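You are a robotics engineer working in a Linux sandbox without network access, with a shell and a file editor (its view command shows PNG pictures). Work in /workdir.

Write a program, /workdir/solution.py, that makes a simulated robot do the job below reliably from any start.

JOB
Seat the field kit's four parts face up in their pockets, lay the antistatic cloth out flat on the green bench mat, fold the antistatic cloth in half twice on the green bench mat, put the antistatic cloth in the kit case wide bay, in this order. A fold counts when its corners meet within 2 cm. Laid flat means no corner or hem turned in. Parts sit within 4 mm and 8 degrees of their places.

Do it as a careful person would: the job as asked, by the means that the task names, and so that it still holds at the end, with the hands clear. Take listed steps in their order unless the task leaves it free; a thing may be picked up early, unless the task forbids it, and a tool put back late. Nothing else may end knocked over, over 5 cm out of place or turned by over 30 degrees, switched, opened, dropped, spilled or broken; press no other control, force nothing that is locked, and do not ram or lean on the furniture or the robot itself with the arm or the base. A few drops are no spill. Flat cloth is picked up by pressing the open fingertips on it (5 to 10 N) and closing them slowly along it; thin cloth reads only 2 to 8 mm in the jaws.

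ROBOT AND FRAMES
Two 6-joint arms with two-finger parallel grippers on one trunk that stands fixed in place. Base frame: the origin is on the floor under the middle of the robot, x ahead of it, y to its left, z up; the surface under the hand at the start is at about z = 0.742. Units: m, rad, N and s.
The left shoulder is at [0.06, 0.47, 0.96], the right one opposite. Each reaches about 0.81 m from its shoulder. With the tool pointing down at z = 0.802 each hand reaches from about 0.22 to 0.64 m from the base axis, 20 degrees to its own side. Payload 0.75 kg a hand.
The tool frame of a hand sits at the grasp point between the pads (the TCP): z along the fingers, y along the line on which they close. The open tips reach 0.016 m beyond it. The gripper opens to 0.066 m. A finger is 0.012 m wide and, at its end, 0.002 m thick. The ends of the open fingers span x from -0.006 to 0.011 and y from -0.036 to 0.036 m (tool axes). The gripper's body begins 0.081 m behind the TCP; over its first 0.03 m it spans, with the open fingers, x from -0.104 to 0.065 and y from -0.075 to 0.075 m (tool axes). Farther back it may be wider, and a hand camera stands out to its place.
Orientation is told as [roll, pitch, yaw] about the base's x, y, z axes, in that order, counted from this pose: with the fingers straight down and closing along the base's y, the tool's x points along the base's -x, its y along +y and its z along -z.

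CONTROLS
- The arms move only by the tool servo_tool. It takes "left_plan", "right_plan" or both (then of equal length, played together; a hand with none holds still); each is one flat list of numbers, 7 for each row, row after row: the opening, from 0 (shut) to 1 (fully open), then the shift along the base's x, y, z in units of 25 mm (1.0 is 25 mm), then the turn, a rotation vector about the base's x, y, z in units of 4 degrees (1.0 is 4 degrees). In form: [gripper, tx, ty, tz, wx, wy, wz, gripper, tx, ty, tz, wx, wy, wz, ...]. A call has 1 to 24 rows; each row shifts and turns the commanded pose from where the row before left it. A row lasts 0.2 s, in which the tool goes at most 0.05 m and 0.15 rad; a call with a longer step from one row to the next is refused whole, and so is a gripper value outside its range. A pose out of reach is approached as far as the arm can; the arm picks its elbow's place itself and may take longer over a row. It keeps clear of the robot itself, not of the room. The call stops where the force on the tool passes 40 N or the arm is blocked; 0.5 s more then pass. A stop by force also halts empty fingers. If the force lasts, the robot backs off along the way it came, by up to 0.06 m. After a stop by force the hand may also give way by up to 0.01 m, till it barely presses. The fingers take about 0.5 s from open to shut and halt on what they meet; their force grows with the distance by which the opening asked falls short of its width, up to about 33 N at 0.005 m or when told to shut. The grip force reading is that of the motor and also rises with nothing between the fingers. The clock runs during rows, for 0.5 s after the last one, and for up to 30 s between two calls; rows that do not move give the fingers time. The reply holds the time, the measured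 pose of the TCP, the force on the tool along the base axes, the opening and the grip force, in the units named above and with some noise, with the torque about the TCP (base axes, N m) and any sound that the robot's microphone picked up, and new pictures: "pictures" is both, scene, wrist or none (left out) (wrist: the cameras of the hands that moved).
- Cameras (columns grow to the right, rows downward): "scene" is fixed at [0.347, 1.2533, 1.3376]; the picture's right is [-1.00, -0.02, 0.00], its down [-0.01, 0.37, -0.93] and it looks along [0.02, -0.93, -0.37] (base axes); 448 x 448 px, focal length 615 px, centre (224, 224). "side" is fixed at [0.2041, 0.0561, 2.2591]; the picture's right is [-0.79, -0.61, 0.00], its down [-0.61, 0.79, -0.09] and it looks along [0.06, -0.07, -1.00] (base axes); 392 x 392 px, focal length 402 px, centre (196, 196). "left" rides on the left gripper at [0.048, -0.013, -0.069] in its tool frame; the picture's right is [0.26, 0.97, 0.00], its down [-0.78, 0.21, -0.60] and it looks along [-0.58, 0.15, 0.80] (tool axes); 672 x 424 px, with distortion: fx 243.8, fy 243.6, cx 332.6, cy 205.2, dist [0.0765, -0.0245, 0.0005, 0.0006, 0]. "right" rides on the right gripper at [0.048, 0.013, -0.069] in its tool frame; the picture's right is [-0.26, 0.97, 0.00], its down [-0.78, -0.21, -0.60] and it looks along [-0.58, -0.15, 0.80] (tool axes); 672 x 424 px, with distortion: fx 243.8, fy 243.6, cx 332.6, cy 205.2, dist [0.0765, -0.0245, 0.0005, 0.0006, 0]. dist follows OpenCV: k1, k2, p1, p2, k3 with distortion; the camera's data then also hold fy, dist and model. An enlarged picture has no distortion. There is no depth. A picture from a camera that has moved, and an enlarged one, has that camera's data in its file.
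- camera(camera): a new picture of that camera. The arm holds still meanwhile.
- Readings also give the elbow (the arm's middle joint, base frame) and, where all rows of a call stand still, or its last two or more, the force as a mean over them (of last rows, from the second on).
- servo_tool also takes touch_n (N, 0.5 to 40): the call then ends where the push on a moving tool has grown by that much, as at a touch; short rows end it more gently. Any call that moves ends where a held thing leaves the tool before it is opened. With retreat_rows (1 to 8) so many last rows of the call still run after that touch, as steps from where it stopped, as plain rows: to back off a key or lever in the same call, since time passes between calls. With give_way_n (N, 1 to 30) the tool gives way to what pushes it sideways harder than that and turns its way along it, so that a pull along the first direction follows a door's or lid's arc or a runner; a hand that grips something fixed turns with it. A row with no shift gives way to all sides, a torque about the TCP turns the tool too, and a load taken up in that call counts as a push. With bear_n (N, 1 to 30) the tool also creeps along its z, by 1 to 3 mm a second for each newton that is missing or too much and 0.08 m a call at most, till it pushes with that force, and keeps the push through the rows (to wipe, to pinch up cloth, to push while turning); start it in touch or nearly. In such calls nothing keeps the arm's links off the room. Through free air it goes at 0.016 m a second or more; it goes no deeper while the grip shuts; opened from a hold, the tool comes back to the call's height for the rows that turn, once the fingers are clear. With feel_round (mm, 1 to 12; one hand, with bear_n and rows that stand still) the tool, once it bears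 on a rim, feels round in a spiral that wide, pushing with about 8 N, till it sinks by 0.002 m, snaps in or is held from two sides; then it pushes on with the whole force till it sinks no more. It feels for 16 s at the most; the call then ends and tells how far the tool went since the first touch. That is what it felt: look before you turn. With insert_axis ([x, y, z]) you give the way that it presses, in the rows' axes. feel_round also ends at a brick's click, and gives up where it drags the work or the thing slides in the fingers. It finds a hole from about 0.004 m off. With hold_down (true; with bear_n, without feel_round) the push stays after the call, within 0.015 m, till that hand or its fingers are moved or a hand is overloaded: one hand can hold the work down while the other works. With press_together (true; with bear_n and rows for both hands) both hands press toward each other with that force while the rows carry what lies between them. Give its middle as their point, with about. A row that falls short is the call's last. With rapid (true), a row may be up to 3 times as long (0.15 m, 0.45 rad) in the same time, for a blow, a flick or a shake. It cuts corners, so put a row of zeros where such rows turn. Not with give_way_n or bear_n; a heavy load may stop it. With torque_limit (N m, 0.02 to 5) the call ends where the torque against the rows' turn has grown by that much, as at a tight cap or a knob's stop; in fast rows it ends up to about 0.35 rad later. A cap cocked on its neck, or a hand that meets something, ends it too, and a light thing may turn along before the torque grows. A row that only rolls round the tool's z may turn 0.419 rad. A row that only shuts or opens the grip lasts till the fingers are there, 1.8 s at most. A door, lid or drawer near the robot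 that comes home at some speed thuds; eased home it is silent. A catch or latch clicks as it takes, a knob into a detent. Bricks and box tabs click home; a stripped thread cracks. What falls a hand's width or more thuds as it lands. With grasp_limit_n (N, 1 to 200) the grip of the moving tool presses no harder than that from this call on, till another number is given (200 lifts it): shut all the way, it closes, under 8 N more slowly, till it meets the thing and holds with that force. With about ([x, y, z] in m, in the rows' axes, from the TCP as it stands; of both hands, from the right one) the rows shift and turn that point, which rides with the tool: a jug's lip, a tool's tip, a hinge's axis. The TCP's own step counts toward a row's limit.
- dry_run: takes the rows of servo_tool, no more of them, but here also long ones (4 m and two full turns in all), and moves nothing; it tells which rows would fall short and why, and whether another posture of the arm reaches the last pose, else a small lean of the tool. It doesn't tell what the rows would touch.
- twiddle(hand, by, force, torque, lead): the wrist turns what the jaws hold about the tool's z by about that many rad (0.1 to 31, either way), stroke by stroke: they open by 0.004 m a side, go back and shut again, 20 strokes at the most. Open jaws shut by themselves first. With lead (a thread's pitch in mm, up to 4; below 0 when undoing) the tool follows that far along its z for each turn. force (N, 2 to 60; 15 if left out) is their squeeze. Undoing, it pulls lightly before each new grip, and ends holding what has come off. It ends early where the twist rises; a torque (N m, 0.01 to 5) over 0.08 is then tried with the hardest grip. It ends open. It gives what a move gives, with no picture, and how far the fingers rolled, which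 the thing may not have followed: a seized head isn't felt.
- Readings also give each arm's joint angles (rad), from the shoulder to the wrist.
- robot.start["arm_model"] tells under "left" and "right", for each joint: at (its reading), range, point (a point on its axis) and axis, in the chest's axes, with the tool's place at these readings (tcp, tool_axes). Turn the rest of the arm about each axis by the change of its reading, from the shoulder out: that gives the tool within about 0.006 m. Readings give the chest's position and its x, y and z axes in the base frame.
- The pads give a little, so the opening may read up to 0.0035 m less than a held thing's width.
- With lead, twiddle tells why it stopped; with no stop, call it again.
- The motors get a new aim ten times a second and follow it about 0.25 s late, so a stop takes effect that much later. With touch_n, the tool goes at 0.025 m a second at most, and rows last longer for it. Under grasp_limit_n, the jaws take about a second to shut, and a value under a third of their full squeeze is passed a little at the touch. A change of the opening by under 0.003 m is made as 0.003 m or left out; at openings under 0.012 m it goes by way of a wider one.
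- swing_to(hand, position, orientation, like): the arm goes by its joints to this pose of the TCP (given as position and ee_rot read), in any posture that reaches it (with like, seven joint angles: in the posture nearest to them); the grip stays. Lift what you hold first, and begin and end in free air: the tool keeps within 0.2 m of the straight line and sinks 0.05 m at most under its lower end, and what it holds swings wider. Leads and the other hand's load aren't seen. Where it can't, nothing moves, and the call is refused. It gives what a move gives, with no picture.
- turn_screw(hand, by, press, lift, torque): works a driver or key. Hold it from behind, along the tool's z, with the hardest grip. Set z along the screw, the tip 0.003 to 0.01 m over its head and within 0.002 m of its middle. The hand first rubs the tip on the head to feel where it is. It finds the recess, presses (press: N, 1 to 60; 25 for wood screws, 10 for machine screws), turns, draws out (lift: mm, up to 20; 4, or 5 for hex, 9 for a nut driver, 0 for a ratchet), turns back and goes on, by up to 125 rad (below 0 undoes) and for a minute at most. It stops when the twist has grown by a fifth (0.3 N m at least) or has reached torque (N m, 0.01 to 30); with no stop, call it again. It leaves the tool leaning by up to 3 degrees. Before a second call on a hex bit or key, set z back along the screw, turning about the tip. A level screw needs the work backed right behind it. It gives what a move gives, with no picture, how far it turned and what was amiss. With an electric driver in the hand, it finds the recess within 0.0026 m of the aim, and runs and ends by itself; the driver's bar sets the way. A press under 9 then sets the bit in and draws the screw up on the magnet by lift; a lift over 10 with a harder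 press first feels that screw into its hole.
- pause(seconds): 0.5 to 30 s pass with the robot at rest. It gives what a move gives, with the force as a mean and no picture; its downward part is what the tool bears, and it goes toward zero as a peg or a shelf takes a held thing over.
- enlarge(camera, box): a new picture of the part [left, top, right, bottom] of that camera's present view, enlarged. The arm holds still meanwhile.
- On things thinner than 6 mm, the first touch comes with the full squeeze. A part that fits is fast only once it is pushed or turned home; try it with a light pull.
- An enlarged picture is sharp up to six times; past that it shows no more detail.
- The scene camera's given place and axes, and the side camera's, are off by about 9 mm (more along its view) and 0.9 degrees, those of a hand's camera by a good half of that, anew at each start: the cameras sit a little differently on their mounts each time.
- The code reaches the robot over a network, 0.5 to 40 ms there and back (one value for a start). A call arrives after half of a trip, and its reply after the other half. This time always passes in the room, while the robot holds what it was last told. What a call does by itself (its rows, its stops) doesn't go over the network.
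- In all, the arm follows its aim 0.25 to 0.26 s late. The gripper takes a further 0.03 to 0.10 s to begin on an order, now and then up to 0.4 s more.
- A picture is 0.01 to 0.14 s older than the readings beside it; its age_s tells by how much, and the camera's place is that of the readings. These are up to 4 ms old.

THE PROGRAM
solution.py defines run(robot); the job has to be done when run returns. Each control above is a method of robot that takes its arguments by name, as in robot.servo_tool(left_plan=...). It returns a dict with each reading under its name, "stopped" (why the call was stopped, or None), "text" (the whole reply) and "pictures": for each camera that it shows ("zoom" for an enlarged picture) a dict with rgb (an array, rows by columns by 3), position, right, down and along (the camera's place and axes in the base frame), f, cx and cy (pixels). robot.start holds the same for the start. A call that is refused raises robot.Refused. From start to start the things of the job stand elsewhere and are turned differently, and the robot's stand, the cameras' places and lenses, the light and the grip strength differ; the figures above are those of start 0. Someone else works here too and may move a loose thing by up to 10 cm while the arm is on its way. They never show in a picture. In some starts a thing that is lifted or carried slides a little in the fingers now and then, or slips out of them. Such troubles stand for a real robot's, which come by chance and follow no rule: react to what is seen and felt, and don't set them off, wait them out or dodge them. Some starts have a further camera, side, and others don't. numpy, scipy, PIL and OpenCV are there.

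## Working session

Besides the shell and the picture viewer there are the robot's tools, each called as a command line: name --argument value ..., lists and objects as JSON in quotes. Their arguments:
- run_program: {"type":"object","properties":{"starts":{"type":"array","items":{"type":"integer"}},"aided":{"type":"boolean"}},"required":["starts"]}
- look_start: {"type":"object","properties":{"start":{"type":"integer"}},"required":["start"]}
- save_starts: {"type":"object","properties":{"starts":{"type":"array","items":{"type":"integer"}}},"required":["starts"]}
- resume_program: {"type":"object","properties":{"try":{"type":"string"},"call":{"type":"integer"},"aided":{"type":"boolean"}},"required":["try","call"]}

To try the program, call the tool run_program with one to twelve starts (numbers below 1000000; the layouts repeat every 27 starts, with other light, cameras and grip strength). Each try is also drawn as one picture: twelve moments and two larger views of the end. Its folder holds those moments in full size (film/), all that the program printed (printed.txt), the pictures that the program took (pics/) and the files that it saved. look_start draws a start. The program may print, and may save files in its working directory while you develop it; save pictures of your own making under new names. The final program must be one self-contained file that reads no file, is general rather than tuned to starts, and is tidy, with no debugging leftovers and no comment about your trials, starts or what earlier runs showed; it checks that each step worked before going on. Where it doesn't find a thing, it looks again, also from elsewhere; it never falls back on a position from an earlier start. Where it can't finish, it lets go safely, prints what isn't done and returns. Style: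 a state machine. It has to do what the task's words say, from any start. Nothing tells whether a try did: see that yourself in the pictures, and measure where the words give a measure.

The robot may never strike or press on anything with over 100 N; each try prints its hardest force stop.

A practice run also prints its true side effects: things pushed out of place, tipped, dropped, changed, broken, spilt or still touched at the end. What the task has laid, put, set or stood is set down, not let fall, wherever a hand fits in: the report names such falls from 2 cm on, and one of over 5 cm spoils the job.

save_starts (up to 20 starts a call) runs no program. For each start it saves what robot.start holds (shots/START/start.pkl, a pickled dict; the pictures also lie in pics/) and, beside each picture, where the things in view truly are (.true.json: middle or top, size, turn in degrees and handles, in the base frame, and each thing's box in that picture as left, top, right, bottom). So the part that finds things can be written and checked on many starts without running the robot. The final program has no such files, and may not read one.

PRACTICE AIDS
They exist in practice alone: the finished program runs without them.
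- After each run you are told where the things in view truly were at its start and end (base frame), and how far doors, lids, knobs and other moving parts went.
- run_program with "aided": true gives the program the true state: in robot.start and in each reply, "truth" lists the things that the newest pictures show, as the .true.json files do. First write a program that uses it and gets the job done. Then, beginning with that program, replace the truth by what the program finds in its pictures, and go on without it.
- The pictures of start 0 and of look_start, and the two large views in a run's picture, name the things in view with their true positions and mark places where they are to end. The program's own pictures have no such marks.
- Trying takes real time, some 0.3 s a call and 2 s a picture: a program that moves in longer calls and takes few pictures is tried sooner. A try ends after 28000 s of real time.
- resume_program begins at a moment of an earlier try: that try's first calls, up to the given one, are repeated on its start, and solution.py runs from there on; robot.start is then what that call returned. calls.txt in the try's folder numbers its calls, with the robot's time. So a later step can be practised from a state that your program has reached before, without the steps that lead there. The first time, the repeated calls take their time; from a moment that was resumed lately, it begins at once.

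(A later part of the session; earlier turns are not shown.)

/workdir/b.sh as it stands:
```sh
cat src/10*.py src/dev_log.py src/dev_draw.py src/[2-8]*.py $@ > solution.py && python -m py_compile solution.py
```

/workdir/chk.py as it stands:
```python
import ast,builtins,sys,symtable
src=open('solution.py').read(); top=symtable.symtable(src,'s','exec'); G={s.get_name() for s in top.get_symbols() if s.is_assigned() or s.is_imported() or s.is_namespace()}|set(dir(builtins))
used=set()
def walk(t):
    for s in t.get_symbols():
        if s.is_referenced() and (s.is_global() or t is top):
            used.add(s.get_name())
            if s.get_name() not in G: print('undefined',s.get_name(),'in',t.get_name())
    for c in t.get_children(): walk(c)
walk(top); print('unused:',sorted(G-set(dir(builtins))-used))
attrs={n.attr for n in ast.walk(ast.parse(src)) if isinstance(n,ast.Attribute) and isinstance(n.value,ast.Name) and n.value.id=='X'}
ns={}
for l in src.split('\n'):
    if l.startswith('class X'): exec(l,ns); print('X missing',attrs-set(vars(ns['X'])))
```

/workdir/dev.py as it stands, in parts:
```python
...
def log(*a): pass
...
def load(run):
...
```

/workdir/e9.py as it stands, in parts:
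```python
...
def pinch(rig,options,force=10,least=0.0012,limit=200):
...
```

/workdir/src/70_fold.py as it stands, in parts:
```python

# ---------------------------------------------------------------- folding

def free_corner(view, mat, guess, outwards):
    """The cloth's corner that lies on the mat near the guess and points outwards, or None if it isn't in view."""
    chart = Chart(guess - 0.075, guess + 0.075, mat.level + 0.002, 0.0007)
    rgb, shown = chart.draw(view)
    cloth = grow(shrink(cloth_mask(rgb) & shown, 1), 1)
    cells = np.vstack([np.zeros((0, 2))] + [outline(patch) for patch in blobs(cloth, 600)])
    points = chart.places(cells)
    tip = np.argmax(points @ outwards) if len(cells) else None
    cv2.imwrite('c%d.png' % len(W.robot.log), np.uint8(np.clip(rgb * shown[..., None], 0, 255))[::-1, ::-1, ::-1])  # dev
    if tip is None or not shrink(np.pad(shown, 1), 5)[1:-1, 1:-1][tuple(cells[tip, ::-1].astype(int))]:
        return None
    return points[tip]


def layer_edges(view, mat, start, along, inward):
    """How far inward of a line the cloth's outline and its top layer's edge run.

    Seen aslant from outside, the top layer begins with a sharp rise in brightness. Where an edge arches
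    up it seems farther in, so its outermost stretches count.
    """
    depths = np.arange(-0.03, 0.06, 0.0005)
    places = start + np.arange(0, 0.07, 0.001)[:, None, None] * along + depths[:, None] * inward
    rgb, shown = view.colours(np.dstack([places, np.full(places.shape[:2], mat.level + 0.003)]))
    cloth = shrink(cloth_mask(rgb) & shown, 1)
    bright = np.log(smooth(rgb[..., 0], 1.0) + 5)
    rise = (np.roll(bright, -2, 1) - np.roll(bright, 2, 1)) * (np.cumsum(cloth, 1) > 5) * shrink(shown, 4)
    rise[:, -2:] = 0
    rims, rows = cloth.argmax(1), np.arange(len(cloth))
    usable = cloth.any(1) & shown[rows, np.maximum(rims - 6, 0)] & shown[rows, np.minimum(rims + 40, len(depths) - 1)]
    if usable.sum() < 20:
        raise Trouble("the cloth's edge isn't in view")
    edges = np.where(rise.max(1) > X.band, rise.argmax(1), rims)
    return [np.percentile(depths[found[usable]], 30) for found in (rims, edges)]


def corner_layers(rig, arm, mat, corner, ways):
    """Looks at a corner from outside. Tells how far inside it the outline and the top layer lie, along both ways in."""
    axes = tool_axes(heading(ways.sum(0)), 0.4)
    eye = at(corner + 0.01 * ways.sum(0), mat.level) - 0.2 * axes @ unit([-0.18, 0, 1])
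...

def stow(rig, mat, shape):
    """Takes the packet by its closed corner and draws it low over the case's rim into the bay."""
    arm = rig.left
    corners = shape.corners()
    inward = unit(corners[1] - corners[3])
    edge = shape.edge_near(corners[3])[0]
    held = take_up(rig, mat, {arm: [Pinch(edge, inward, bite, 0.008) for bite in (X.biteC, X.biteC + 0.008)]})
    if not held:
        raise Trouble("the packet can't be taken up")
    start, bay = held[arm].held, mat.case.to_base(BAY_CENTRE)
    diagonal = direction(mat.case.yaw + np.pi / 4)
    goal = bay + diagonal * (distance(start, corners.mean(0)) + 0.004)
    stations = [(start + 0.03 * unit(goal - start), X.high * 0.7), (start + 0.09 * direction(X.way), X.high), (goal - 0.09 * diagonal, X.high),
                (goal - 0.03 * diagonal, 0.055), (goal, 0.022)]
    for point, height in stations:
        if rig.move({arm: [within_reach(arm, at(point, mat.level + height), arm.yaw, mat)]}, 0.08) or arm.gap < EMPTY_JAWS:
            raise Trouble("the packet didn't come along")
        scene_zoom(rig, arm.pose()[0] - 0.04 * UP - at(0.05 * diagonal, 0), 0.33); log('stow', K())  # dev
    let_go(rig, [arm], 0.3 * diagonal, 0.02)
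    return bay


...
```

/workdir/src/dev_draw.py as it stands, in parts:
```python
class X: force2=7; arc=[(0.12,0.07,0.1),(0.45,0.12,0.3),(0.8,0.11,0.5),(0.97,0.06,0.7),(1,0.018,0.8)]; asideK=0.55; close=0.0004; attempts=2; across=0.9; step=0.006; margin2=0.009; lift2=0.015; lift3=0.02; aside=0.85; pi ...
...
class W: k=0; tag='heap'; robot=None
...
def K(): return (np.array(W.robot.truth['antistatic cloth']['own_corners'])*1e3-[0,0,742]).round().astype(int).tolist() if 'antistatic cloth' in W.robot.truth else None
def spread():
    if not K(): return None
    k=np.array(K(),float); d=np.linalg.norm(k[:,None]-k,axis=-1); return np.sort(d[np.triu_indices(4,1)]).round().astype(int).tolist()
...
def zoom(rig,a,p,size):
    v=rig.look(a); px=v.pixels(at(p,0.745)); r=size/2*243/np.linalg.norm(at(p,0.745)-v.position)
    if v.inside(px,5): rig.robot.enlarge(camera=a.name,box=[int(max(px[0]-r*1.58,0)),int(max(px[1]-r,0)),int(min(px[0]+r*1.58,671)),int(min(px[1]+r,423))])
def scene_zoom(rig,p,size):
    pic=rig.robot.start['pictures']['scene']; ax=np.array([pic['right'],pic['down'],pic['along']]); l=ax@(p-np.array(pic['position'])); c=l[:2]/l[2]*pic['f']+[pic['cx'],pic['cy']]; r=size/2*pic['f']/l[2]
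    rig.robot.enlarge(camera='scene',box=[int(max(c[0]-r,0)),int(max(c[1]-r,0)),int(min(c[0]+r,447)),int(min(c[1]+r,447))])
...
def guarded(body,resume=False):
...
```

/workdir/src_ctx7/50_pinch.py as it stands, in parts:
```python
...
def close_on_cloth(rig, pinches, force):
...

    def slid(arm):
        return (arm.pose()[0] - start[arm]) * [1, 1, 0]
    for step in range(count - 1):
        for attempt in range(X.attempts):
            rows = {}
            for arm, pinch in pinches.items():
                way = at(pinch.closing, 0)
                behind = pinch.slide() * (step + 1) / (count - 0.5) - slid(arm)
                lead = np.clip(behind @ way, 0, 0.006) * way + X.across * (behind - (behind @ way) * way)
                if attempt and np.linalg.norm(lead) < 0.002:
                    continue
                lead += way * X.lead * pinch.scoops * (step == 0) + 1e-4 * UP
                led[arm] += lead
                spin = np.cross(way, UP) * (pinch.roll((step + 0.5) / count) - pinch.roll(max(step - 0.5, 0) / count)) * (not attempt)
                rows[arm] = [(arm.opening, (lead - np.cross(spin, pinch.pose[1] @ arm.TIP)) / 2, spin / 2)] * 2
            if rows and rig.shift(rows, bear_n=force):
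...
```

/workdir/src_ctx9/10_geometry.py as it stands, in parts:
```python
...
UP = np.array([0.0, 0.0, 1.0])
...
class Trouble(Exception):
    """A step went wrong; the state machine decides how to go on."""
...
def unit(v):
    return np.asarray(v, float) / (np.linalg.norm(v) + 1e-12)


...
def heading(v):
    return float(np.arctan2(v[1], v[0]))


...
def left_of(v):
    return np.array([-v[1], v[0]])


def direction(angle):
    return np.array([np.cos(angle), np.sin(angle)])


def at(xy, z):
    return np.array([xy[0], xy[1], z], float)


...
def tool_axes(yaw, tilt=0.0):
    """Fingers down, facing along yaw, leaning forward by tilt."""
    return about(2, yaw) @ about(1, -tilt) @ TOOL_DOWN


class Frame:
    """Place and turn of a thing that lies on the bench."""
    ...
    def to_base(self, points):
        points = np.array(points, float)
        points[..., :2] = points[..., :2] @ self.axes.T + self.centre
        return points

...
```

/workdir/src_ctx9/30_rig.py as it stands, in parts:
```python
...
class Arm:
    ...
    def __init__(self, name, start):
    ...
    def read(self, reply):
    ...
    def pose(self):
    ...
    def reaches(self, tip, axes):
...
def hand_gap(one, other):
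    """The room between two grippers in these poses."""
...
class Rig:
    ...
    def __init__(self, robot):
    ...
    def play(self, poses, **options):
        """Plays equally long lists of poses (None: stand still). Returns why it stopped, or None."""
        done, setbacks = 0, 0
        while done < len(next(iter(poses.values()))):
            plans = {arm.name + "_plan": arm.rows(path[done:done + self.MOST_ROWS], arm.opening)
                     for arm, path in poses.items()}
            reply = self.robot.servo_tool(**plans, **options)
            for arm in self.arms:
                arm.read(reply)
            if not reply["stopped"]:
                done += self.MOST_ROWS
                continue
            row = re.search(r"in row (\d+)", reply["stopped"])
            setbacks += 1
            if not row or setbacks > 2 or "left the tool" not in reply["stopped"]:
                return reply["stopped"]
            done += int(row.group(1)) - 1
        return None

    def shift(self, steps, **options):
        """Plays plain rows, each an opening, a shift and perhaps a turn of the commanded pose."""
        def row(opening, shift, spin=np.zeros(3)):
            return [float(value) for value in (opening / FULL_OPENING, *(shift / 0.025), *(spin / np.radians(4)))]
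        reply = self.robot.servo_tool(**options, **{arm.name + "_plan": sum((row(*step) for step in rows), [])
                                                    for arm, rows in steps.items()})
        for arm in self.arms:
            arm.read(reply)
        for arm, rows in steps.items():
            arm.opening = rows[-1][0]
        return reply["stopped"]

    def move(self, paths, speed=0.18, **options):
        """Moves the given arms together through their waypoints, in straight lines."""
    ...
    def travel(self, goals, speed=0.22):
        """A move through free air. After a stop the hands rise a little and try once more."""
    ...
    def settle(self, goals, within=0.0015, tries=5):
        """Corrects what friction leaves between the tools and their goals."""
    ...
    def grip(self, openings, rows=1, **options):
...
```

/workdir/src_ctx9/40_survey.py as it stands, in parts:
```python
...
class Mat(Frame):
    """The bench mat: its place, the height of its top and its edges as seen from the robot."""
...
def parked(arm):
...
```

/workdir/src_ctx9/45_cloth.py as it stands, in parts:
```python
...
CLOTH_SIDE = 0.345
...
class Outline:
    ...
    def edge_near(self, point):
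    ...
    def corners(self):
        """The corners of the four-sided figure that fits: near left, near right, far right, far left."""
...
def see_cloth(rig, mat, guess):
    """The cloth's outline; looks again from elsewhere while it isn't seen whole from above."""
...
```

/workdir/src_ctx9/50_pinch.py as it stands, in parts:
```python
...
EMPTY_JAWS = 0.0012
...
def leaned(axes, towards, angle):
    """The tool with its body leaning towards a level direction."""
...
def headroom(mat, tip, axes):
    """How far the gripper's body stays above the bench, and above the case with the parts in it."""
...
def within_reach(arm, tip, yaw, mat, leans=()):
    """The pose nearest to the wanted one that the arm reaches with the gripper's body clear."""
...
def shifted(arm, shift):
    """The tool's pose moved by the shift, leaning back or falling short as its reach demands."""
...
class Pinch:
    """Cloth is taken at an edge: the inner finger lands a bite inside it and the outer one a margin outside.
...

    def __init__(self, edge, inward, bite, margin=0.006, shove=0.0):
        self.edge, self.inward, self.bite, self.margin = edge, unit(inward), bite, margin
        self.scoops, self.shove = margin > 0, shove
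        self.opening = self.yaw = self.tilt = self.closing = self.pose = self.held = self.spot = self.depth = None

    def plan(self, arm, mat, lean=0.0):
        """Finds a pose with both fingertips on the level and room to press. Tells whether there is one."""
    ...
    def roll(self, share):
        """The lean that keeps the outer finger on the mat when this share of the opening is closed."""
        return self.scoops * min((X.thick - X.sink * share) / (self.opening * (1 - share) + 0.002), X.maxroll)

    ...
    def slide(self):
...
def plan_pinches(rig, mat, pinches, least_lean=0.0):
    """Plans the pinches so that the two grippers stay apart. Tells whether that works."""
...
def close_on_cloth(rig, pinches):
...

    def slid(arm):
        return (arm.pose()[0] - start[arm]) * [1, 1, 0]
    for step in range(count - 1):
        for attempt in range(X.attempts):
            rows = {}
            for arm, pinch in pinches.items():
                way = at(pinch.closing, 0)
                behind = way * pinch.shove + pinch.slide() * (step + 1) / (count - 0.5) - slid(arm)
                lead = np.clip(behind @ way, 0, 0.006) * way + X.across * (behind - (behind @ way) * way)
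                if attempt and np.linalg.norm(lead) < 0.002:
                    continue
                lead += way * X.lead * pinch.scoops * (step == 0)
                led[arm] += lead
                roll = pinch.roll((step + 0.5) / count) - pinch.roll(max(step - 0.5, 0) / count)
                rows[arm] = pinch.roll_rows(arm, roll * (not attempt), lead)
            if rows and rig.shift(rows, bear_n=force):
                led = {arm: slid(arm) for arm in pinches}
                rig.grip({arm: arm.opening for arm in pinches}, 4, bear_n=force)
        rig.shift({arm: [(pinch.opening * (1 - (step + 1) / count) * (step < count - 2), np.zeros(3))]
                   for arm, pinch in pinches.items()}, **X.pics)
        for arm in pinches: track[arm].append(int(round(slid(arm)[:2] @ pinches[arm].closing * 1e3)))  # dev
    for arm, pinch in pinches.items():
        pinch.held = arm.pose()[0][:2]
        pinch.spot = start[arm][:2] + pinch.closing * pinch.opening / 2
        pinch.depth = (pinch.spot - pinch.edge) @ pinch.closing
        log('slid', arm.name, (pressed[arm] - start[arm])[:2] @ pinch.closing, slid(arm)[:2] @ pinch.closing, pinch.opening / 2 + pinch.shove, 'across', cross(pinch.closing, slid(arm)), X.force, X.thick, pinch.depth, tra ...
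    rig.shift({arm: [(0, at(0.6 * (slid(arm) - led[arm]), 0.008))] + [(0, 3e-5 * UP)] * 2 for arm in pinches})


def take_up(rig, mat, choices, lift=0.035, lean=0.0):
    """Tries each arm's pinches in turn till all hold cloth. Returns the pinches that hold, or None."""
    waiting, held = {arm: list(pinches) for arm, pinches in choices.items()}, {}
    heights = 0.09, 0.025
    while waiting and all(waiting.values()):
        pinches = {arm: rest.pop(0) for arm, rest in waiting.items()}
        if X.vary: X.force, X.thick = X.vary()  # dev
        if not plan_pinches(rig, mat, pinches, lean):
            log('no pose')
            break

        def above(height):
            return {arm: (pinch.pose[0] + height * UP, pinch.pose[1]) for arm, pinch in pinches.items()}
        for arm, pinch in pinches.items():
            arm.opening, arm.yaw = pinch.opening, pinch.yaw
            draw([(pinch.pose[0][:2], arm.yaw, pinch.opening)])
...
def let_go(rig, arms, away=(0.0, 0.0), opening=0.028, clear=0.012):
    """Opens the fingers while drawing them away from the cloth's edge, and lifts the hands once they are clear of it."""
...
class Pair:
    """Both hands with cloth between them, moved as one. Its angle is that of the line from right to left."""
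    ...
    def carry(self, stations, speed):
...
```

```bash
cd /workdir; cat src/dev_log.py src/dev_draw.py; echo ------; cat l1m.py; echo ------; cat m1m.py | head -60; echo -----; cat oor.py mkres.py; python oor.py 057 | head -5
```

```text
import pickle, time
class Logged:
    def __init__(s,robot):
        s.robot=robot; s.start=robot.start; s.Refused=robot.Refused; s.log=[('start',{},robot.start,None)]; s.truth={}; s.f=open('log.txt','w'); s.upd(robot.start); s.t=0; s.t0=time.time()
    def upd(s,r):
        for t in r.get('truth',[]) or []: s.truth[t['name']]=t
    def __getattr__(s,name):
        def f(**kw):
            r=getattr(s.robot,name)(**kw); s.upd(r); s.t=r.get('time',s.t)
            s.log.append((name,kw,r,None))
            if r['stopped'] and 'as much as was asked' not in r['stopped']: s.say('STOP',r['stopped'][:200])
            return r
        return f
    def say(s,*a):
        with np.printoptions(precision=4,suppress=True,linewidth=200): print(len(s.log)-1,'t%.0f'%s.t,*[round(x,4) if isinstance(x,float) else x for x in a],file=s.f,flush=True)
    def save(s,extra=None):
        s.say('real',time.time()-s.t0)
        out=[]
        for n,kw,r,_ in s.log:
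            r=dict(r); r['pictures']={c:dict(p,rgb=cv2.imencode('.jpg',p['rgb'],[1,97,cv2.IMWRITE_JPEG_SAMPLING_FACTOR,cv2.IMWRITE_JPEG_SAMPLING_FACTOR_444])[1]) for c,p in (r.get('pictures') or {}).items()}; out.append((n,kw,r))
        pickle.dump((out,extra),open('log.pkl','wb'))


class X: force2=7; arc=[(0.12,0.07,0.1),(0.45,0.12,0.3),(0.8,0.11,0.5),(0.97,0.06,0.7),(1,0.018,0.8)]; asideK=0.55; close=0.0004; attempts=2; across=0.9; step=0.006; margin2=0.009; lift2=0.015; lift3=0.02; aside=0.85; pitch2=(0.45,-0.85); lead=0.0025; sink=0.001; maxroll=0.3; pics={}; force=5; rev=0.7; pitch1=0.6; thick=0.002; inset1=0.025; out1=0.0; inset2=0.075; bite2=0.044; biteM=0.022; out2=0.0; biteC=0.036; high=0.1; way=1.0; stretch=0.002; shove=0.0; vary=None; band=0.11; rub=4; leanK=0.2; slack=0.004; pitchK=0.8; shy=0.004; even=0.005; endy=-0.1; backM=0.025; highM=0.06; highK=0.018
def peek(rig,arm,what): rig.robot.camera(camera=arm.name); log('peek',what,K())
class W: k=0; tag='heap'; robot=None
def log(*a): W.robot.say(*a)
def tag(t): W.tag=t
def K(): return (np.array(W.robot.truth['antistatic cloth']['own_corners'])*1e3-[0,0,742]).round().astype(int).tolist() if 'antistatic cloth' in W.robot.truth else None
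def spread():
    if not K(): return None
    k=np.array(K(),float); d=np.linalg.norm(k[:,None]-k,axis=-1); return np.sort(d[np.triu_indices(4,1)]).round().astype(int).tolist()
def charted(chart,rgb,mat): W.ch,W.im,W.mat=chart,np.clip(rgb,0,255).astype(np.uint8),mat
def seen(rig,sh):
    t=W.robot.truth.get('antistatic cloth'); W.title=W.tag+(' %.2f'%sh.cover if sh else '')
    if t:
        for p in t['own_corners']: cv2.circle(W.im,tuple(W.ch.cells(p).round().astype(int).tolist()),3,(0,0,255),-1)
        W.title+=' %.2f'%t['lies_open']
    if sh: log('SEEN',W.k+1,W.title,K(),[(round(np.degrees(t.angle))) for t in sh.tips])
    W.k+=1; draw()
def draw(marks=()):
    if not hasattr(W,'title'): return
    for p,line,o in marks:
        n=direction(line+np.pi/2)*o/2; cv2.line(W.im,*[tuple(W.ch.cells(q).round().astype(int).tolist()) for q in (p-n,p+n)],(255,255,0),2)
    y0=int(W.ch.cells([0,W.mat.centre[1]-0.5])[0]); im=W.im[20:380,max(y0,0):y0+510][::-1,::-1].copy(); cv2.putText(im,W.title,(5,28),0,1.0,(255,0,0),2)
    cv2.imwrite('m%02d.png'%W.k,im[:,:,::-1])
def zoom(rig,a,p,size):
    v=rig.look(a); px=v.pixels(at(p,0.745)); r=size/2*243/np.linalg.norm(at(p,0.745)-v.position)
    if v.inside(px,5): rig.robot.enlarge(camera=a.name,box=[int(max(px[0]-r*1.58,0)),int(max(px[1]-r,0)),int(min(px[0]+r*1.58,671)),int(min(px[1]+r,423))])
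def scene_zoom(rig,p,size):
    pic=rig.robot.start['pictures']['scene']; ax=np.array([pic['right'],pic['down'],pic['along']]); l=ax@(p-np.array(pic['position'])); c=l[:2]/l[2]*pic['f']+[pic['cx'],pic['cy']]; r=size/2*pic['f']/l[2]
    rig.robot.enlarge(camera='scene',box=[int(max(c[0]-r,0)),int(max(c[1]-r,0)),int(min(c[0]+r,447)),int(min(c[1]+r,447))])
def saved(rig,mat): W.robot.save(dict({a.name:(a.offsets,a.mount,a.gains,a.fingers) for a in rig.arms},mat=None if mat is None else [*mat.numbers(),mat.level]))
def guarded(body,resume=False):
    def run(robot):
        import traceback
        W.robot=robot=Logged(robot); W.hist=[]; W.mat=None; rig=None
        try:
            if resume: rig,mat=resumed(robot)
            else: rig=Rig(robot); mat=survey(rig); log('mat',mat.numbers(),mat.level)
            W.mat=mat; W.rig=rig; mat.case=Frame(*mat.to_base([0.028,0.362]),mat.yaw); body(rig,mat)
        except Exception as e: log(traceback.format_exc() if not isinstance(e,Trouble) else e); W.hist.append('EXC '+repr(e)[:90])
        print(robot.t,*W.hist); saved(rig,W.mat)
    return run
def rel(part):
    T=W.robot.truth
    if part.name not in T: return None
    t,c=T[part.name],T['kit case']; p=Frame(*c['centre'][:2],np.radians(c['yaw']+180)).to_local(t['centre'])
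    return [float(x) for x in [round(1e3*(p[0]-part.pocket[0]),1),round(1e3*(p[1]-part.pocket[1]),1),round(1e3*(p[2]-0.748-part.size[2]/2)),round(float(np.degrees(wrap(np.radians(t['yaw']-c['yaw']),part.period or 1e-9)))),t["tilt"]]]
def report(job):
    sh,rig=job.shape,job.rig
    if W.tag in('F1','F2','ST'):
        sp=spread(); W.hist.append('%s:%s'%(W.tag,sp and (sp[:2] if W.tag=='F1' else sp[-1]))); log('RES',W.tag,K(),(sh.corners()*1e3).round().astype(int).tolist(),round(sh.cover,3))
        if W.tag!='F1': scene_zoom(rig,at(sh.centre,job.mat.level+0.02),0.3)
        zoom(rig,rig.left if W.tag=='ST' else rig.right,sh.centre,0.4 if W.tag=='F1' else 0.3)
    else: W.hist.append(W.tag[0]+'%d'%min(sh.cover*10,9))
------
def body(rig,mat):
    L,R=rig.arms
    sh=see_cloth(rig,mat,mat.centre+[-0.1,0]); W.hist.append(K()); rig.travel({L:parked(L)})
    c,ways=fold_again(rig,mat,sh)
    corner_layers(rig,R,mat,c,ways); zoom(rig,R,c+0.015*ways.sum(0),0.09); scene_zoom(rig,at(c+0.07*ways.sum(0),mat.level+0.03),0.3); W.hist+=[K(),spread()[-1]]
run=guarded(body,True)
------
DES=[('E',.022,.02,9),('E',.03,.02,5),('E',.03,.02,9),('E',.04,.02,7),('D',.03,0,9),('D',.038,0,7)]
def to_flat(rig,mat,tmax):
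    job=Job.__new__(Job); job.rig,job.mat,job.robot=rig,mat,W.robot
    job.spreader,job.guess,job.steps_done,job.visits=Spreader(rig,mat),mat.centre+[-0.03,-0.35],1,{}
    state=job.check_cloth
    while W.robot.t<tmax:
        log('STATE',state.__name__)
        try:
            if state==job.fold_once:
                W.hist.append('t%d'%W.robot.t); log('FLAT',K()); return fold_once(rig,mat,job.shape)
            state=state()
        except Trouble as e: log('TROUBLE',e); W.hist.append('T'); X.pics={}; state=job.recover(state)
    raise Trouble('late')
def body(rig,mat):
    L,R=rig.arms; rng=np.random.default_rng(int(abs(sum(W.robot.start['left_position']))*1e5))
    ends=to_flat(rig,mat,600); log('FOLD1',K()); W.hist=W.hist[-1:]+['F1:%s'%spread()[:2]]
    ok=even_out(rig,mat,ends); log('even',ok,K()); W.hist.append('ev%d:%s'%(ok,spread()[:2]))
    along=unit(ends[L]-ends[R]); ways=np.array([-left_of(along),along]); rig.travel({L:parked(L)})
    order=list(rng.permutation(6))
    for n in range(2):
        X.design=DES[order[n]]
        for _ in range(3):
            rim,top=corner_layers(rig,R,mat,ends[R],ways); ends[R]=ends[R]+rim@ways; short=top-rim
            if short.max()<0.006: break
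            R.yaw=heading(ways.sum(0)); rub(rig,R,mat,ends[R]+(short+0.028)@ways,-short@ways,4.5)
        log('TRY',n,X.design,K()); got=take_open_corner(rig,mat,ends[R],ways); W.hist.append('r%d%s'%(order[n],'+' if got else '-'))
        if got: put_back(rig,mat,got[0])
        log('BACK',K())
    for n in range(3):
        ok=even_out(rig,mat,ends); log('even',ok,K())
        X.design=DES[order[2+n]]; sh=see_cloth(rig,mat,mat.centre+[-0.1,0]); log('TRY',n,X.design,K())
        got=fold_again(rig,mat,sh); W.hist.append('l%d%s'%(order[2+n],'+' if got else '-'))
        if got: break
    if got:
        c,ways=got; rig.travel({L:parked(L)}); corner_layers(rig,R,mat,c,ways); scene_zoom(rig,at(c+0.07*ways.sum(0),mat.level+0.03),0.26); log('FOLD2',K()); W.hist+=[spread()[-1]]
run=guarded(body)
-----
from dev import *
import collections,os
for d in sorted(glob.glob('runs/%s_start*'%sys.argv[1])):
    L,extra=pickle.load(open(d+'/log.pkl','rb')); st=[(int(l.split()[0]),l.split()[3]) for l in open(d+'/log.txt') if ' STATE ' in l]; out=[]
    for i,(n,kw,r) in enumerate(L):
        for m in re.finditer(r'(left|right) hand out of reach[^\n]*?\(row (\d+): ([^;]*); short by ([\d.]+) m and ([\d.]+)',r.get('text','')):
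            s=[x for j,x in st if j<i][-1:]; a=m.group(1)
            out.append('%d:%s%s/%s/%s@%s'%(i,s[0][:4] if s else '',a[0],m.group(3)[-9:].replace(' ','_'),m.group(4)[2:],','.join('%d'%(v*100) for v in r[a+'_position'])))
    print(d[-7:],len(out),*out[:int(sys.argv[2]) if len(sys.argv)>2 else 7])
from dev import *
import base64,zlib
D=[]
for name in sys.argv[1:]:
    L,rig,V,extra=load(name)
    st={k:v for k,v in L[0][2].items() if k not in('text','truth')}; st['pictures']={c:{k:(v.tolist() if hasattr(v,'tolist') else v) for k,v in p.items() if k!='rgb'} for c,p in st['pictures'].items()}
    keys=np.array([[r['time'],*r['left_position'],*r['right_position']] for n,kw,r in L if 'left_position' in r],np.float32)
    D.append((name,keys,st,extra['mat'],{a.name:(a.offsets,a.mount,a.gains,np.packbits(a.fingers).tobytes(),a.fingers.shape) for a in rig.arms},{k:v for k,v in extra.items() if k not in('left','right','mat')}))
    print(name,[(i,n[0]) for i,(n,kw,r) in enumerate(L)][-6:])
open('res.py','w').write('''
def resumed(robot):
    import base64,zlib
    D=pickle.loads(zlib.decompress(base64.b64decode(%r)))
    r=robot.pause(seconds=0.5); key=np.array([r['time'],*r['left_position'],*r['right_position']])
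    W.name,_,robot.start,m,A,W.more=min(D,key=lambda d:(abs(d[1]-key)@[0.001,1,1,1,1,1,1]).min()); rig=Rig(robot); log('resumed',W.name)
    for a in rig.arms:
        a.offsets,a.mount,a.gains,f,sh=A[a.name]; a.fingers=np.unpackbits(np.frombuffer(f,np.uint8))[:sh[0]*sh[1]].reshape(sh)>0
        a.read(r); a.opening=FULL_OPENING if a.gap>0.06 else (0 if a.gap<0.01 else a.gap)
    return rig,Mat(*m)
'''%base64.b64encode(zlib.compress(pickle.dumps(D))))
_start0 0
_start1 7 101:checr/shoulder)/01@32,-21,116 135:checr/shoulder)/012@33,-21,115 190:checr/shoulder)/017@34,-20,115 309:checr/shoulder)/016@33,-21,115 383:checr/shoulder)/014@32,-21,116 425:checr/shoulder)/017@34,-20,115 461:checr/shoulder)/023@34,-20,115
start11 16 152:checr/shoulder)/01@34,-20,115 201:foldl/ot's_body/016@29,1,77 481:foldl/other_arm/006@30,13,104 484:foldl/other_arm/022@30,13,103 485:foldl/other_arm/007@30,12,101 486:foldl/other_arm/049@30,12,101 487:foldl/other_arm/049@30,12,101
start12 8 186:checr/shoulder)/018@36,-23,115 222:checr/shoulder)/019@36,-22,115 296:checr/shoulder)/011@35,-22,115 394:foldl/ot's_body/005@29,0,76 396:foldl/ot's_body/023@29,0,76 396:foldr/ot's_body/004@30,-30,78 397:foldl/ot's_body/008@30,0,77
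start16 2 94:checr/shoulder)/01@35,-21,116 130:checr/shoulder)/013@36,-22,115
```

```bash
cd /workdir; cat j1m.py; cat sz.py; cat rs.sh lg.sh; for s in 11 16 5; do grep -a -E "FLAT|FOLD1" runs/057_start$s/log.txt | cut -c1-200; done; ls runs | tail -20; nproc
```

```text
def run(robot):
    import traceback
    W.robot=robot=Logged(robot); W.hist=[]; W.mat=None; job=Job(robot); setup(job)
    try: job.run()
    except Exception as e: log(traceback.format_exc()); W.hist.append('EXC '+repr(e)[:90])
    print(round(robot.t),*W.hist); saved(job.rig,W.mat)
def setup(job):
    job.MOST_VISITS=dict(job.MOST_VISITS,spread=14,fold_once=2,fold_again=2,stow=1)
from dev import *
R=lambda im,w=250: cv2.resize(np.float32(im),(w,int(w*0.64)),interpolation=cv2.INTER_AREA)
ims=[]
for run in sys.argv[1:]:
    L,rig,V,ex=load(run); a=rig.right
    k=[i for i,(n,kw,r) in enumerate(L) if n=='servo_tool' and 'right' in r['pictures']]
    if k:
        r=L[k[-2]][2]; p=r['pictures']['right']; a.read(r); v=View(p,*a.eye(a.joints_at(p))); q=v.pixels(a.pose()[0]).astype(int); ims.append(R(v.rgb[max(q[1]-130,0):q[1]+60,q[0]-150:q[0]+150]*1.3))
    for n,kw,r in L:
        if n=='enlarge': im=r['pictures']['zoom']['rgb']; ims.append(R(im[60:-100] if kw['camera']=='scene' else im))
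show(ims,4)
sh lg.sh $1 "${2:-rub|even|slid|corner|behind| end |peek| P |TROUBLE|rror}" 200 | sed 's/\[0\.[0-9]* -*0\.[0-9]*\] \[0\.9[0-9]* -*0\.[0-9]*\]//'
# usage: lg.sh RUN_start [grep]
grep -E "${2:-.}" runs/$1/log.txt | python -c "
import sys,re
for l in sys.stdin: print(re.sub(r' +',' ',re.sub(r'(\d+\.\d)\d+(?![\d]*e)',lambda m:m.group(0)[:5] if m.group(0).startswith('0.') else m.group(1),l.rstrip())).replace('[ ','[').replace(' ]',']').replace(', ',',')[:${3:-170}])"
160 t199 FLAT [[302, 114, 1], [637, 95, 20], [624, -234, 15], [291, -224, 4]]
201 t251 FOLD1 [[299, 47, 3], [293, 56, 1], [298, -283, 1], [303, -278, 8]]
176 t221 FLAT [[679, 119, 1], [696, -227, 2], [348, -233, 1], [334, 102, 6]]
219 t280 FOLD1 [[338, 56, 7], [337, -288, 1], [337, -287, 3], [332, 39, 9]]
196 t243 FLAT [[625, 126, 10], [283, 100, 18], [300, -237, 2], [644, -211, 1]]
237 t301 FOLD1 [[285, 66, 5], [287, 64, 21], [298, -272, 22], [279, -274, 8]]
053_start9
054_start4
055_start4
056_start4
057_start0
057_start1
057_start11
057_start12
057_start16
057_start17
057_start2
057_start3
057_start4
057_start5
057_start6
057_start8
058_start4
059_start4
060_start4
061_start4
2
```

```bash
cd /workdir; cp -r src src_ctx10
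cat > t.py <<'E'
from dev import *
L,rig,V,ex=load('057_start11')
for my,ye in ((-0.09,0.06),(-0.14,0.033),(-0.19,0.0)):
  for mx in (0.5,0.55):
    mat=Mat(mx,my,0,0.742); mat.case=Frame(*mat.to_base([0.028,0.362]),0)
    xh=mat.near+0.025; M=np.array([xh+0.172,ye])
    pl=Pinch(M,[-1,-1],0.03,0.008); ok=pl.plan(rig.left,mat)
    for ins in (0.075,0.085):
        pr=Pinch(np.array([xh+ins,ye]),[0,-1],0.028,0.014); ok2=pr.plan(rig.right,mat)
        out=[]
        if ok and ok2:
          for h in (0.04,0.06):
            for lean in (0.3,0.6,0.9):
                p=within_reach(rig.left,at(M+[-0.015,-0.02],0.742+h),pl.yaw,mat,[([0,1],lean)])
                out.append(round(1e3*hand_gap(p,pr.pose)))
        print(my,mx,ins,ok,pl.tilt,round(pl.yaw,2),ok2,pr.tilt,round(pr.yaw,2),out)
E
sh b.sh l1m.py; python t.py; grep -a -o "[a-z]* hand out of reach[^\n]*" runs/057_start11/printed.txt | head -2; python - <<'E'
import pickle,re
L,e=pickle.load(open('runs/057_start11/log.pkl','rb'))
for i in (152,201,484): print(L[i][2]['text'][:700].replace('\n',' | '),'\n', len(L[i][1].get('left_plan',L[i][1].get('right_plan')))//7)
E
```

```text
-0.09 0.5 0.075 True 0.05 -0.79 True 0.35000000000000003 -0.0 [-41, -47, -24, -29, -36, -20]
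-0.09 0.5 0.085 True 0.05 -0.79 True 0.4 -0.0 [-43, -50, -25, -31, -38, -22]
-0.09 0.55 0.075 True 0.2 -0.79 True 0.65 -0.0 [-6, -9, 5, -1, -4, 5]
-0.09 0.55 0.085 True 0.2 -0.79 True 0.55 0.1 [-28, -32, -13, -20, -26, -13]
-0.14 0.5 0.075 True 0.15000000000000002 -0.79 True 0.1 0.0 [-56, -42, -24, -48, -39, -24]
-0.14 0.5 0.085 True 0.15000000000000002 -0.79 True 0.15000000000000002 -0.0 [-60, -42, -24, -49, -39, -23]
-0.14 0.55 0.075 True 0.30000000000000004 -0.79 True 0.35000000000000003 -0.0 [-47, -47, -24, -33, -36, -20]
-0.14 0.55 0.085 True 0.30000000000000004 -0.79 True 0.4 -0.0 [-49, -50, -25, -35, -38, -22]
-0.19 0.5 0.075 True 0.25 -0.79 True 0.0 0.0 [-58, -39, -25, -62, -49, -32]
-0.19 0.5 0.085 True 0.25 -0.79 True 0.0 -0.0 [-59, -39, -26, -64, -50, -32]
-0.19 0.55 0.075 True 0.4 -0.79 True 0.1 -0.0 [-55, -42, -24, -49, -39, -24]
-0.19 0.55 0.085 True 0.4 -0.79 True 0.15000000000000002 -0.0 [-57, -42, -24, -48, -39, -23]
time: 194.3 | left_position: [0.3054, 0.1632, 1.169] | left_ee_rot: [0.099, -0.136, -0.859] | left_force: [1.0, -0.2, -7.2] | left_ft_torque: [-0.17, -0.26, -0.04] | left_finger_gap: 0.0659 | left_grasp_force: 0.1 | left_joint angles: [0.953, 0.101, 0.0, 1.082, -0.115, 1.831, 0.065] | left_elbow: [0.1119, 0.397, 1.2519] | right_position: [0.3407, -0.2058, 1.1573] | right_ee_rot: [0.075, 0.174, 0.803] | right_force: [4.0, 4.6, -1.3] | right_ft_torque: [0.23, -0.12, -0.03] | right_finger_gap: 0.0655 | right_grasp_force: 0.0 | right_joint angles: [0.724, 0.312, 0.0, 0.824, 0.075, 2.185, -0.037] | right_elbow: [0.1721, -0.3708, 1.227] | right hand out of reach, approached as far as the arm can: row 17 (row 17: joint 5 at its end 
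 17
time: 251.0 | left_position: [0.297, 0.0197, 0.7773] | left_ee_rot: [0.653, -0.023, -1.55] | left_force: [4.0, -12.3, -9.5] | left_ft_torque: [-0.26, 0.06, -0.27] | left_finger_gap: 0.028 | left_grasp_force: 0.0 | left_joint angles: [1.319, 0.738, 0.0, 1.59, -0.897, 0.852, 0.401] | left_elbow: [0.121, 0.2319, 1.1421] | left hand out of reach, approached as far as the arm can: row 1 (row 1: the arm would meet the robot's body; short by 0.016 m and 0.0 rad) | right_position: [0.2977, -0.2611, 0.788] | right_ee_rot: [-0.605, 0.06, 1.632] | right_force: [6.5, 6.8, -9.0] | right_ft_torque: [0.11, 0.11, 0.1] | right_finger_gap: 0.028 | right_grasp_force: 0.0 | right_joint angles: [1.042, 0.276, 0.0, 2.505, -1.503, 0.525, 0.796] |  
 4
time: 548.4 | left_position: [0.3001, 0.1349, 1.0382] | left_ee_rot: [0.063, -0.248, -0.859] | left_force: [0.8, -2.5, 4.9] | left_ft_torque: [0.18, 0.23, 0.09] | left_finger_gap: 0.0139 | left_grasp_force: 0.1 | left_joint angles: [0.995, 0.023, 0.0, 1.641, -0.101, 1.244, 0.164] | left_elbow: [0.0959, 0.4141, 1.2591] | left hand out of reach, approached as far as the arm can: row 1 (row 1: the arm would meet the other arm; short by 0.022 m and 0.017 rad) | right_position: [0.3101, 0.065, 0.8246] | right_ee_rot: [-0.038, -0.166, 0.014] | right_force: [2.7, 7.8, -6.6] | right_ft_torque: [0.18, -0.16, 0.05] | right_finger_gap: 0.03 | right_grasp_force: 0.1 | right_joint angles: [1.19, 1.023, 0.0, 0.695, -0.169, 1.396, 1.206] 
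 14
```

```bash
cd /workdir; cat > t.py <<'E'
from dev import *
L,rig,V,ex=load('057_start11')
A,B=rig.arms
for my,ye,mx in ((-0.09,0.06,.5),(-0.19,0.0,.5),(-0.09,0.06,.55)):
    mat=Mat(mx,my,0,0.742); mat.case=Frame(*mat.to_base([0.028,0.362]),0)
    xh=mat.near+0.025; M=np.array([xh+0.172,ye])
    for ins,h in itertools.product((0.065,0.085),(0.05,0.09)):
      res=[]
      for yaw,tilt in itertools.product((0,np.pi),(0.3,0.5,0.65)):
        tip=at([xh+ins,ye-0.007],0.742); ax=leaned(tool_axes(yaw),[-1,0],tilt)
        if not B.reaches(tip,ax) or headroom(mat,tip,ax)<0.005: res.append('-'); continue
        best=(-1,)
        for lyaw,d,lean in itertools.product((-0.79,-1.57,2.35,1.57),np.arange(0,2.2,0.3),(0.3,0.6,0.9,1.2)):
            p=at(M+[-0.02,-0.02],0.742+h); a=leaned(tool_axes(lyaw),direction(d),lean)
            if A.reaches(p,a) and headroom(mat,p,a)>0.008: best=max(best,(round(hand_gap((p,a),(tip,ax)),3),lyaw,round(d,1),lean))
        res.append('%d/%s/%s/%s'%(best[0]*1e3,*best[1:]))
      print(my,mx,ins,h,*res)
E
python t.py
```

```text
-0.09 0.5 0.065 0.05 20/2.35/0.9/0.9 45/2.35/0.9/0.9 65/2.35/0.9/0.9 45/2.35/0.9/0.9 65/2.35/0.9/0.9 80/2.35/0.9/0.9
-0.09 0.5 0.065 0.09 21/2.35/0.9/1.2 47/2.35/0.9/1.2 67/2.35/0.9/1.2 43/2.35/0.9/1.2 64/2.35/0.9/1.2 80/2.35/0.9/1.2
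-0.09 0.5 0.085 0.05 2/2.35/0.9/0.9 26/2.35/0.9/0.9 46/2.35/0.9/0.9 26/2.35/0.9/0.9 46/2.35/0.9/0.9 61/2.35/0.9/0.9
-0.09 0.5 0.085 0.09 4/2.35/0.9/1.2 30/2.35/0.9/1.2 48/2.35/0.9/1.2 23/2.35/0.9/1.2 44/2.35/0.9/1.2 60/2.35/0.9/1.2
-0.19 0.5 0.065 0.05 6/-1.57/1.5/0.9 25/-0.79/1.2/0.9 43/-0.79/1.2/0.9 35/-0.79/1.2/0.9 55/-0.79/1.2/0.9 70/-0.79/1.2/0.9
-0.19 0.5 0.065 0.09 12/2.35/1.2/1.2 37/2.35/1.2/1.2 57/2.35/1.2/1.2 38/2.35/1.2/1.2 59/2.35/1.2/1.2 74/2.35/1.2/1.2
-0.19 0.5 0.085 0.05 -6/-1.57/1.5/0.9 9/-0.79/1.2/0.9 26/-0.79/1.2/0.9 17/-0.79/1.2/0.9 36/-0.79/1.2/0.9 51/-0.79/1.2/0.9
-0.19 0.5 0.085 0.09 -4/2.35/1.2/1.2 20/2.35/1.2/1.2 38/2.35/1.2/1.2 18/2.35/1.2/1.2 39/2.35/1.2/1.2 55/2.35/1.2/1.2
-0.09 0.55 0.065 0.05 - 25/-0.79/1.2/0.9 43/-0.79/1.2/0.9 - 55/-0.79/1.2/0.9 70/-0.79/1.2/0.9
-0.09 0.55 0.065 0.09 - 37/2.35/1.2/1.2 57/2.35/1.2/1.2 - 59/2.35/1.2/1.2 74/2.35/1.2/1.2
-0.09 0.55 0.085 0.05 - - 26/-0.79/1.2/0.9 - - 51/-0.79/1.2/0.9
-0.09 0.55 0.085 0.09 - - 38/2.35/1.2/1.2 - - 55/2.35/1.2/1.2
```

```bash
cd /workdir; python - <<'E'
import re
s=open('src/30_rig.py').read()
old=s[s.index('            if not reply["stopped"]:\n                done += self.MOST_ROWS'):s.index('    def shift(self, steps')]
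new='''            if not reply["stopped"]:
                short = re.search(r"out of reach[^\\n]*? row (\\d+)", reply["text"])
                if short: log('SHORT', reply["text"][short.start():][:170].split('\\n')[0].replace('approached as far as the arm can', ''))  # dev
                done += int(short.group(1)) if short else self.MOST_ROWS
                continue
            row = re.search(r"in row (\\d+)", reply["stopped"])
            setbacks += 1
            if not row or setbacks > 2 or "left the tool" not in reply["stopped"]:
                return reply["stopped"]
            done += int(row.group(1)) - 1
        return None

'''
open('src/30_rig.py','w').write(s.replace(old,new))

s=open('src/50_pinch.py').read()
s=s.replace('''    def __init__(self, edge, inward, bite, margin=0.006, shove=0.0):
        self.edge, self.inward, self.bite, self.margin = edge, unit(inward), bite, margin
        self.scoops, self.shove = margin > 0, shove
''','''    def __init__(self, edge, inward, bite, margin=0.006, raised=False):
        self.edge, self.inward, self.bite, self.margin = edge, unit(inward), bite, margin
        self.scoops, self.raised = margin > 0, raised
''')
s=s.replace("return self.scoops * min(","return (self.scoops and not self.raised) * min(")
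s=s.replace("behind = way * pinch.shove + pinch.slide()","behind = pinch.slide()").replace("pinch.opening / 2 + pinch.shove","pinch.opening / 2")
s=s.replace("if not plan_pinches(rig, mat, pinches, lean):","if not plan_pinches(rig, mat, pinches, lean):")
open('src/50_pinch.py','w').write(s)

s=open('src/70_fold.py').read()
a=s.index('def layer_edges'); b=s.index('def stow(')
head='''

# ---------------------------------------------------------------- folding

def ridge(centre, across, opening):
    return Pinch(centre - across * opening / 2, across, opening, 0.0)


def fold_once(rig, mat, shape):
    """Pinches up the cloth's middle line at both sides, lets the halves hang together and lays them down."""
    near_left, near_right, far_right, far_left = shape.corners()
    middles = {rig.left: (near_left + far_left) / 2, rig.right: (near_right + far_right) / 2}
    along = unit(middles[rig.left] - middles[rig.right])
    held = take_up(rig, mat, {
        arm: [ridge(middles[arm] - arm.side * inset * along, -left_of(along), opening) for inset, opening in X.ridges]
        for arm in rig.arms})
    if not held:
        raise Trouble("the cloth's middle can't be pinched up")
    pair = Pair(rig, mat, held)
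    pair.span += X.stretch
    depth = CLOTH_SIDE / 2 - np.mean([pinch.opening for pinch in held.values()]) / 2
    first = np.array([mat.near + 0.03, np.clip(-0.14, mat.right + 0.195, mat.left - 0.195)])
    log('held', [held[arm].held - middles[arm] for arm in rig.arms], [arm.gap for arm in rig.arms])
    pair.carry([(pair.centre, 0.1, pair.angle), (pair.centre, depth + 0.04, pair.angle), (first, depth + 0.04, np.pi / 2)], 0.1)
    rig.grip({arm: 0 for arm in rig.arms}, 4)
    scene_zoom(rig, at(first, mat.level + 0.1), 0.4); log('hang', K())  # dev
    pair.carry([(first + [depth * share, 0], depth * height + 0.012, np.pi / 2) for share, height in X.lay], 0.08)
    scene_zoom(rig, at(first + [0.08, 0], mat.level + 0.04), 0.4); log('laid', K())  # dev
    let_go(rig, rig.arms, (1, 0))
    return first + [depth / 2, 0]


def raise_end(rig, mat, corner, inward):
    """The left hand holds the strip's closed corner up, leaning out of the right hand's way."""
    arm = rig.left
    diagonal = unit(inward - left_of(inward))
    held = take_up(rig, mat, {arm: [Pinch(corner, diagonal, bite, 0.008) for bite in (X.biteM, X.biteM + 0.008, X.biteM + 0.016)]}, 0.03)
    if not held:
        raise Trouble("the strip's closed corner can't be taken up")
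    spot = at(held[arm].spot + X.inM * diagonal, mat.level + X.highM)
    rig.move({arm: [within_reach(arm, spot, arm.yaw, mat, [(direction(1.2), 0.9)])]}, 0.08)


def fold_again(rig, mat, shape):
    """Takes the strip's left end in the middle, with both layers, and turns it over onto the right end.

    Returns where the lowest layer's corner lies, and the ways into the packet from there.
    """
    left, arm = rig.arms
    near_left, near_right, far_right, far_left = shape.corners()
    inward = unit(near_right - near_left)
    along = left_of(inward)
    edge = shape.edge_near(near_left + X.inset2 * along)[0]
    raise_end(rig, mat, shape.edge_near(far_left)[0], inward)
    middle = at(edge, mat.level + 0.02); scene_zoom(rig, middle, 0.25); log('raised', K())  # dev
    X.pics = dict(pictures='wrist')  # dev
    held = take_up(rig, mat, {arm: [Pinch(edge, inward, X.bite2, X.margin2, True)]}, 0.02, 0.5)
    X.pics = {}; scene_zoom(rig, middle, 0.25); log('taken', K())  # dev
    if not held:
        raise Trouble("the strip's end can't be taken up")
    rig.move({left: [shifted(left, -0.015 * UP)]}, 0.05)
    let_go(rig, [left], direction(1.2), 0.022, 0.04)
    rig.travel({left: parked(left)})
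    grasp = held[arm]
    inset, depth = (grasp.spot - near_left) @ along, (grasp.spot - edge) @ inward
    goal = near_right + inset * along - (depth - X.out2) * inward

    def station(share, height, lean):
        return within_reach(arm, at(grasp.held + share * (goal - grasp.held), mat.level + height), heading(along), mat,
                            [(-along, grasp.tilt), (inward, lean)])
    middle = at((near_right + far_right + near_left + far_left) / 4 + 0.05 * inward, mat.level + 0.04)  # dev
    for step in X.arc:
        if rig.move({arm: [station(*step)]}, 0.08) or arm.gap < EMPTY_JAWS:
            raise Trouble("the strip's end didn't come along")
        scene_zoom(rig, middle, 0.3); log('arc', step, arm.pose()[0], K())  # dev
    rig.settle({arm: station(*X.arc[-1])}, 0.0015, 4)
    log('placed', arm.pose()[0], goal, near_right, K())
    let_go(rig, [arm], inward, 0.022, 0.04)
    return near_right, np.array([along, -inward])


'''
open('src/70_fold.py','w').write(head+s[b:])
s=open('src/dev_log.py').read()
s=re.sub(r'class X:.*\n','class X: ridges=[(0.016,0.044),(0.016,0.054),(0.028,0.06)]; lay=[(0,1.0),(0.3,0.72),(0.6,0.42),(0.88,0.13),(1,0)]; arc=[(0.12,0.07,0.1),(0.45,0.12,0.3),(0.8,0.11,0.5),(0.97,0.06,0.65),(1,0.018,0.7)]; close=0.0004; attempts=2; across=0.9; step=0.006; margin2=0.016; lead=0.0025; sink=0.001; maxroll=0.3; pics={}; force=5; thick=0.002; inset2=0.08; bite2=0.028; biteM=0.03; inM=0.01; highM=0.05; out2=0.0; biteC=0.036; high=0.1; way=1.0; stretch=0.002; vary=None\n',s)
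open('src/dev_log.py','w').write(s)
E
cat > o1m.py <<'E'
def body(rig,mat):
    L,R=rig.arms
    sh=see_cloth(rig,mat,mat.centre); log('FLAT',K())
    g=fold_once(rig,mat,sh)
    sh=see_cloth(rig,mat,g); W.hist+=[K(),spread()[:2]]; log('FOLD1',K(),sh.cover,sh.corners()); zoom(rig,R,sh.centre,0.4)
    c,ways=fold_again(rig,mat,sh)
    sh=see_cloth(rig,mat,c+0.08*ways.sum(0)); zoom(rig,R,sh.centre,0.25); scene_zoom(rig,at(sh.centre,mat.level+0.03),0.3); W.hist+=[K(),spread()[-1]]; log('FOLD2',K())
run=guarded(body,True)
E
python mkres.py 057_start11 057_start16 057_start5 030_start4 >/dev/null; sh b.sh res.py o1m.py; python chk.py; sed -n 155,163p runs/057_start11/calls.txt | cut -c1-100; grep -n "def parked" -A8 src/40_survey.py
```

```text
unused: ['PRESS_ON_CLOTH', 'peek', 'run']
X missing {'lay', 'ridges', 'inM'}
155 195.8 s servo_tool
156 196.5 s servo_tool
157 196.5 s camera
158 197.8 s servo_tool
159 198.6 s servo_tool
160 198.6 s camera
161 201.8 s servo_tool
162 202.5 s servo_tool
163 203.2 s servo_tool
104:def parked(arm):
105-    return np.array([0.27, 0.5 * arm.side, 1.05]), tool_axes(0.0)
106-
107-
108-def hanging_from(wrist, axes, arm):
109-    """The pose whose wrist is at the given point."""
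110-    return wrist + axes[:, 2] * (arm.kin.hand + TIP_LENGTH), axes
111-
112-
```

```bash
cd /workdir; cat chk.py | tail -5; grep -c "ridges=" solution.py; grep "class X" src/dev_log.py | cut -c1-80
```

```text
walk(top); print('unused:',sorted(G-set(dir(builtins))-used))
attrs={n.attr for n in ast.walk(ast.parse(src)) if isinstance(n,ast.Attribute) and isinstance(n.value,ast.Name) and n.value.id=='X'}
ns={}
for l in src.split('\n'):
    if l.startswith('class X'): exec(l,ns); print('X missing',attrs-set(vars(ns['X'])))
0
```

```bash
cd /workdir; python - <<'E'
import re
s=open('src/dev_draw.py').read()
s=re.sub(r'class X:.*\n','class X: ridges=[(0.016,0.044),(0.016,0.054),(0.028,0.06)]; lay=[(0,1.0),(0.3,0.72),(0.6,0.42),(0.88,0.13),(1,0)]; arc=[(0.12,0.07,0.1),(0.45,0.12,0.3),(0.8,0.11,0.5),(0.97,0.06,0.65),(1,0.018,0.7)]; close=0.0004; attempts=2; across=0.9; step=0.006; margin2=0.016; lead=0.0025; sink=0.001; maxroll=0.3; pics={}; force=5; thick=0.002; inset2=0.08; bite2=0.028; biteM=0.03; inM=0.01; highM=0.05; out2=0.0; biteC=0.036; high=0.1; way=1.0; stretch=0.002; vary=None\n',s)
open('src/dev_draw.py','w').write(s)
E
sh b.sh res.py o1m.py; python chk.py
```

```text
unused: ['PRESS_ON_CLOTH', 'peek', 'run']
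X missing set()
```

resume_program --try "057_start11" --call 160 --aided true

```text
start 11: the program ran to its end; ended at 339 s after 117 calls; force stops 0; side effects: fk cloth is still touched; picture: runs/062_start11/film.png
truly, at the start (base frame, m): strap tester middle [0.33, 0.26, 0.757], turned -84.0 degrees; earthing block middle [0.341, 0.45, 0.759], turned -131.0 degrees; fuse pack middle [0.316, 0.361, 0.757], turned -65.0 degrees; cord reel middle [0.305, 0.181, 0.756], turned 57.0 degrees; antistatic cloth middle [0.458, -0.533, 0.76], its own corners [[0.358, -0.523, 0.741], [0.457, -0.471, 0.741], [0.497, -0.631, 0.741], [0.423, -0.649, 0.764]], 28% lying open; green bench mat top [0.5, -0.09, 0.742], turned -90.0 degrees; kit case wide bay top [0.565, 0.272, 0.744], turned -90.0 degrees; kit case middle [0.528, 0.272, 0.753], turned -180.0 degrees
truly, at the end (base frame, m): strap tester middle [0.33, 0.26, 0.757], turned -84.0 degrees; earthing block middle [0.341, 0.45, 0.759], turned -131.0 degrees; fuse pack middle [0.316, 0.361, 0.757], turned -65.0 degrees; cord reel middle [0.305, 0.181, 0.756], turned 57.0 degrees; antistatic cloth middle [0.39, -0.119, 0.751], its own corners [[0.325, 0.051, 0.743], [0.334, 0.047, 0.743], [0.344, -0.288, 0.743], [0.299, -0.279, 0.745]], 47% lying open; green bench mat top [0.5, -0.09, 0.742], turned -90.0 degrees; kit case wide bay top [0.565, 0.272, 0.744], turned -90.0 degrees; kit case middle [0.528, 0.272, 0.753], turned -180.0 degrees
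339.3 [[307, 50, 9], [322, 41, 1], [344, -288, 1], [296, -279, 2]] [19, 49] EXC Trouble("the strip's end can't be taken up")
```

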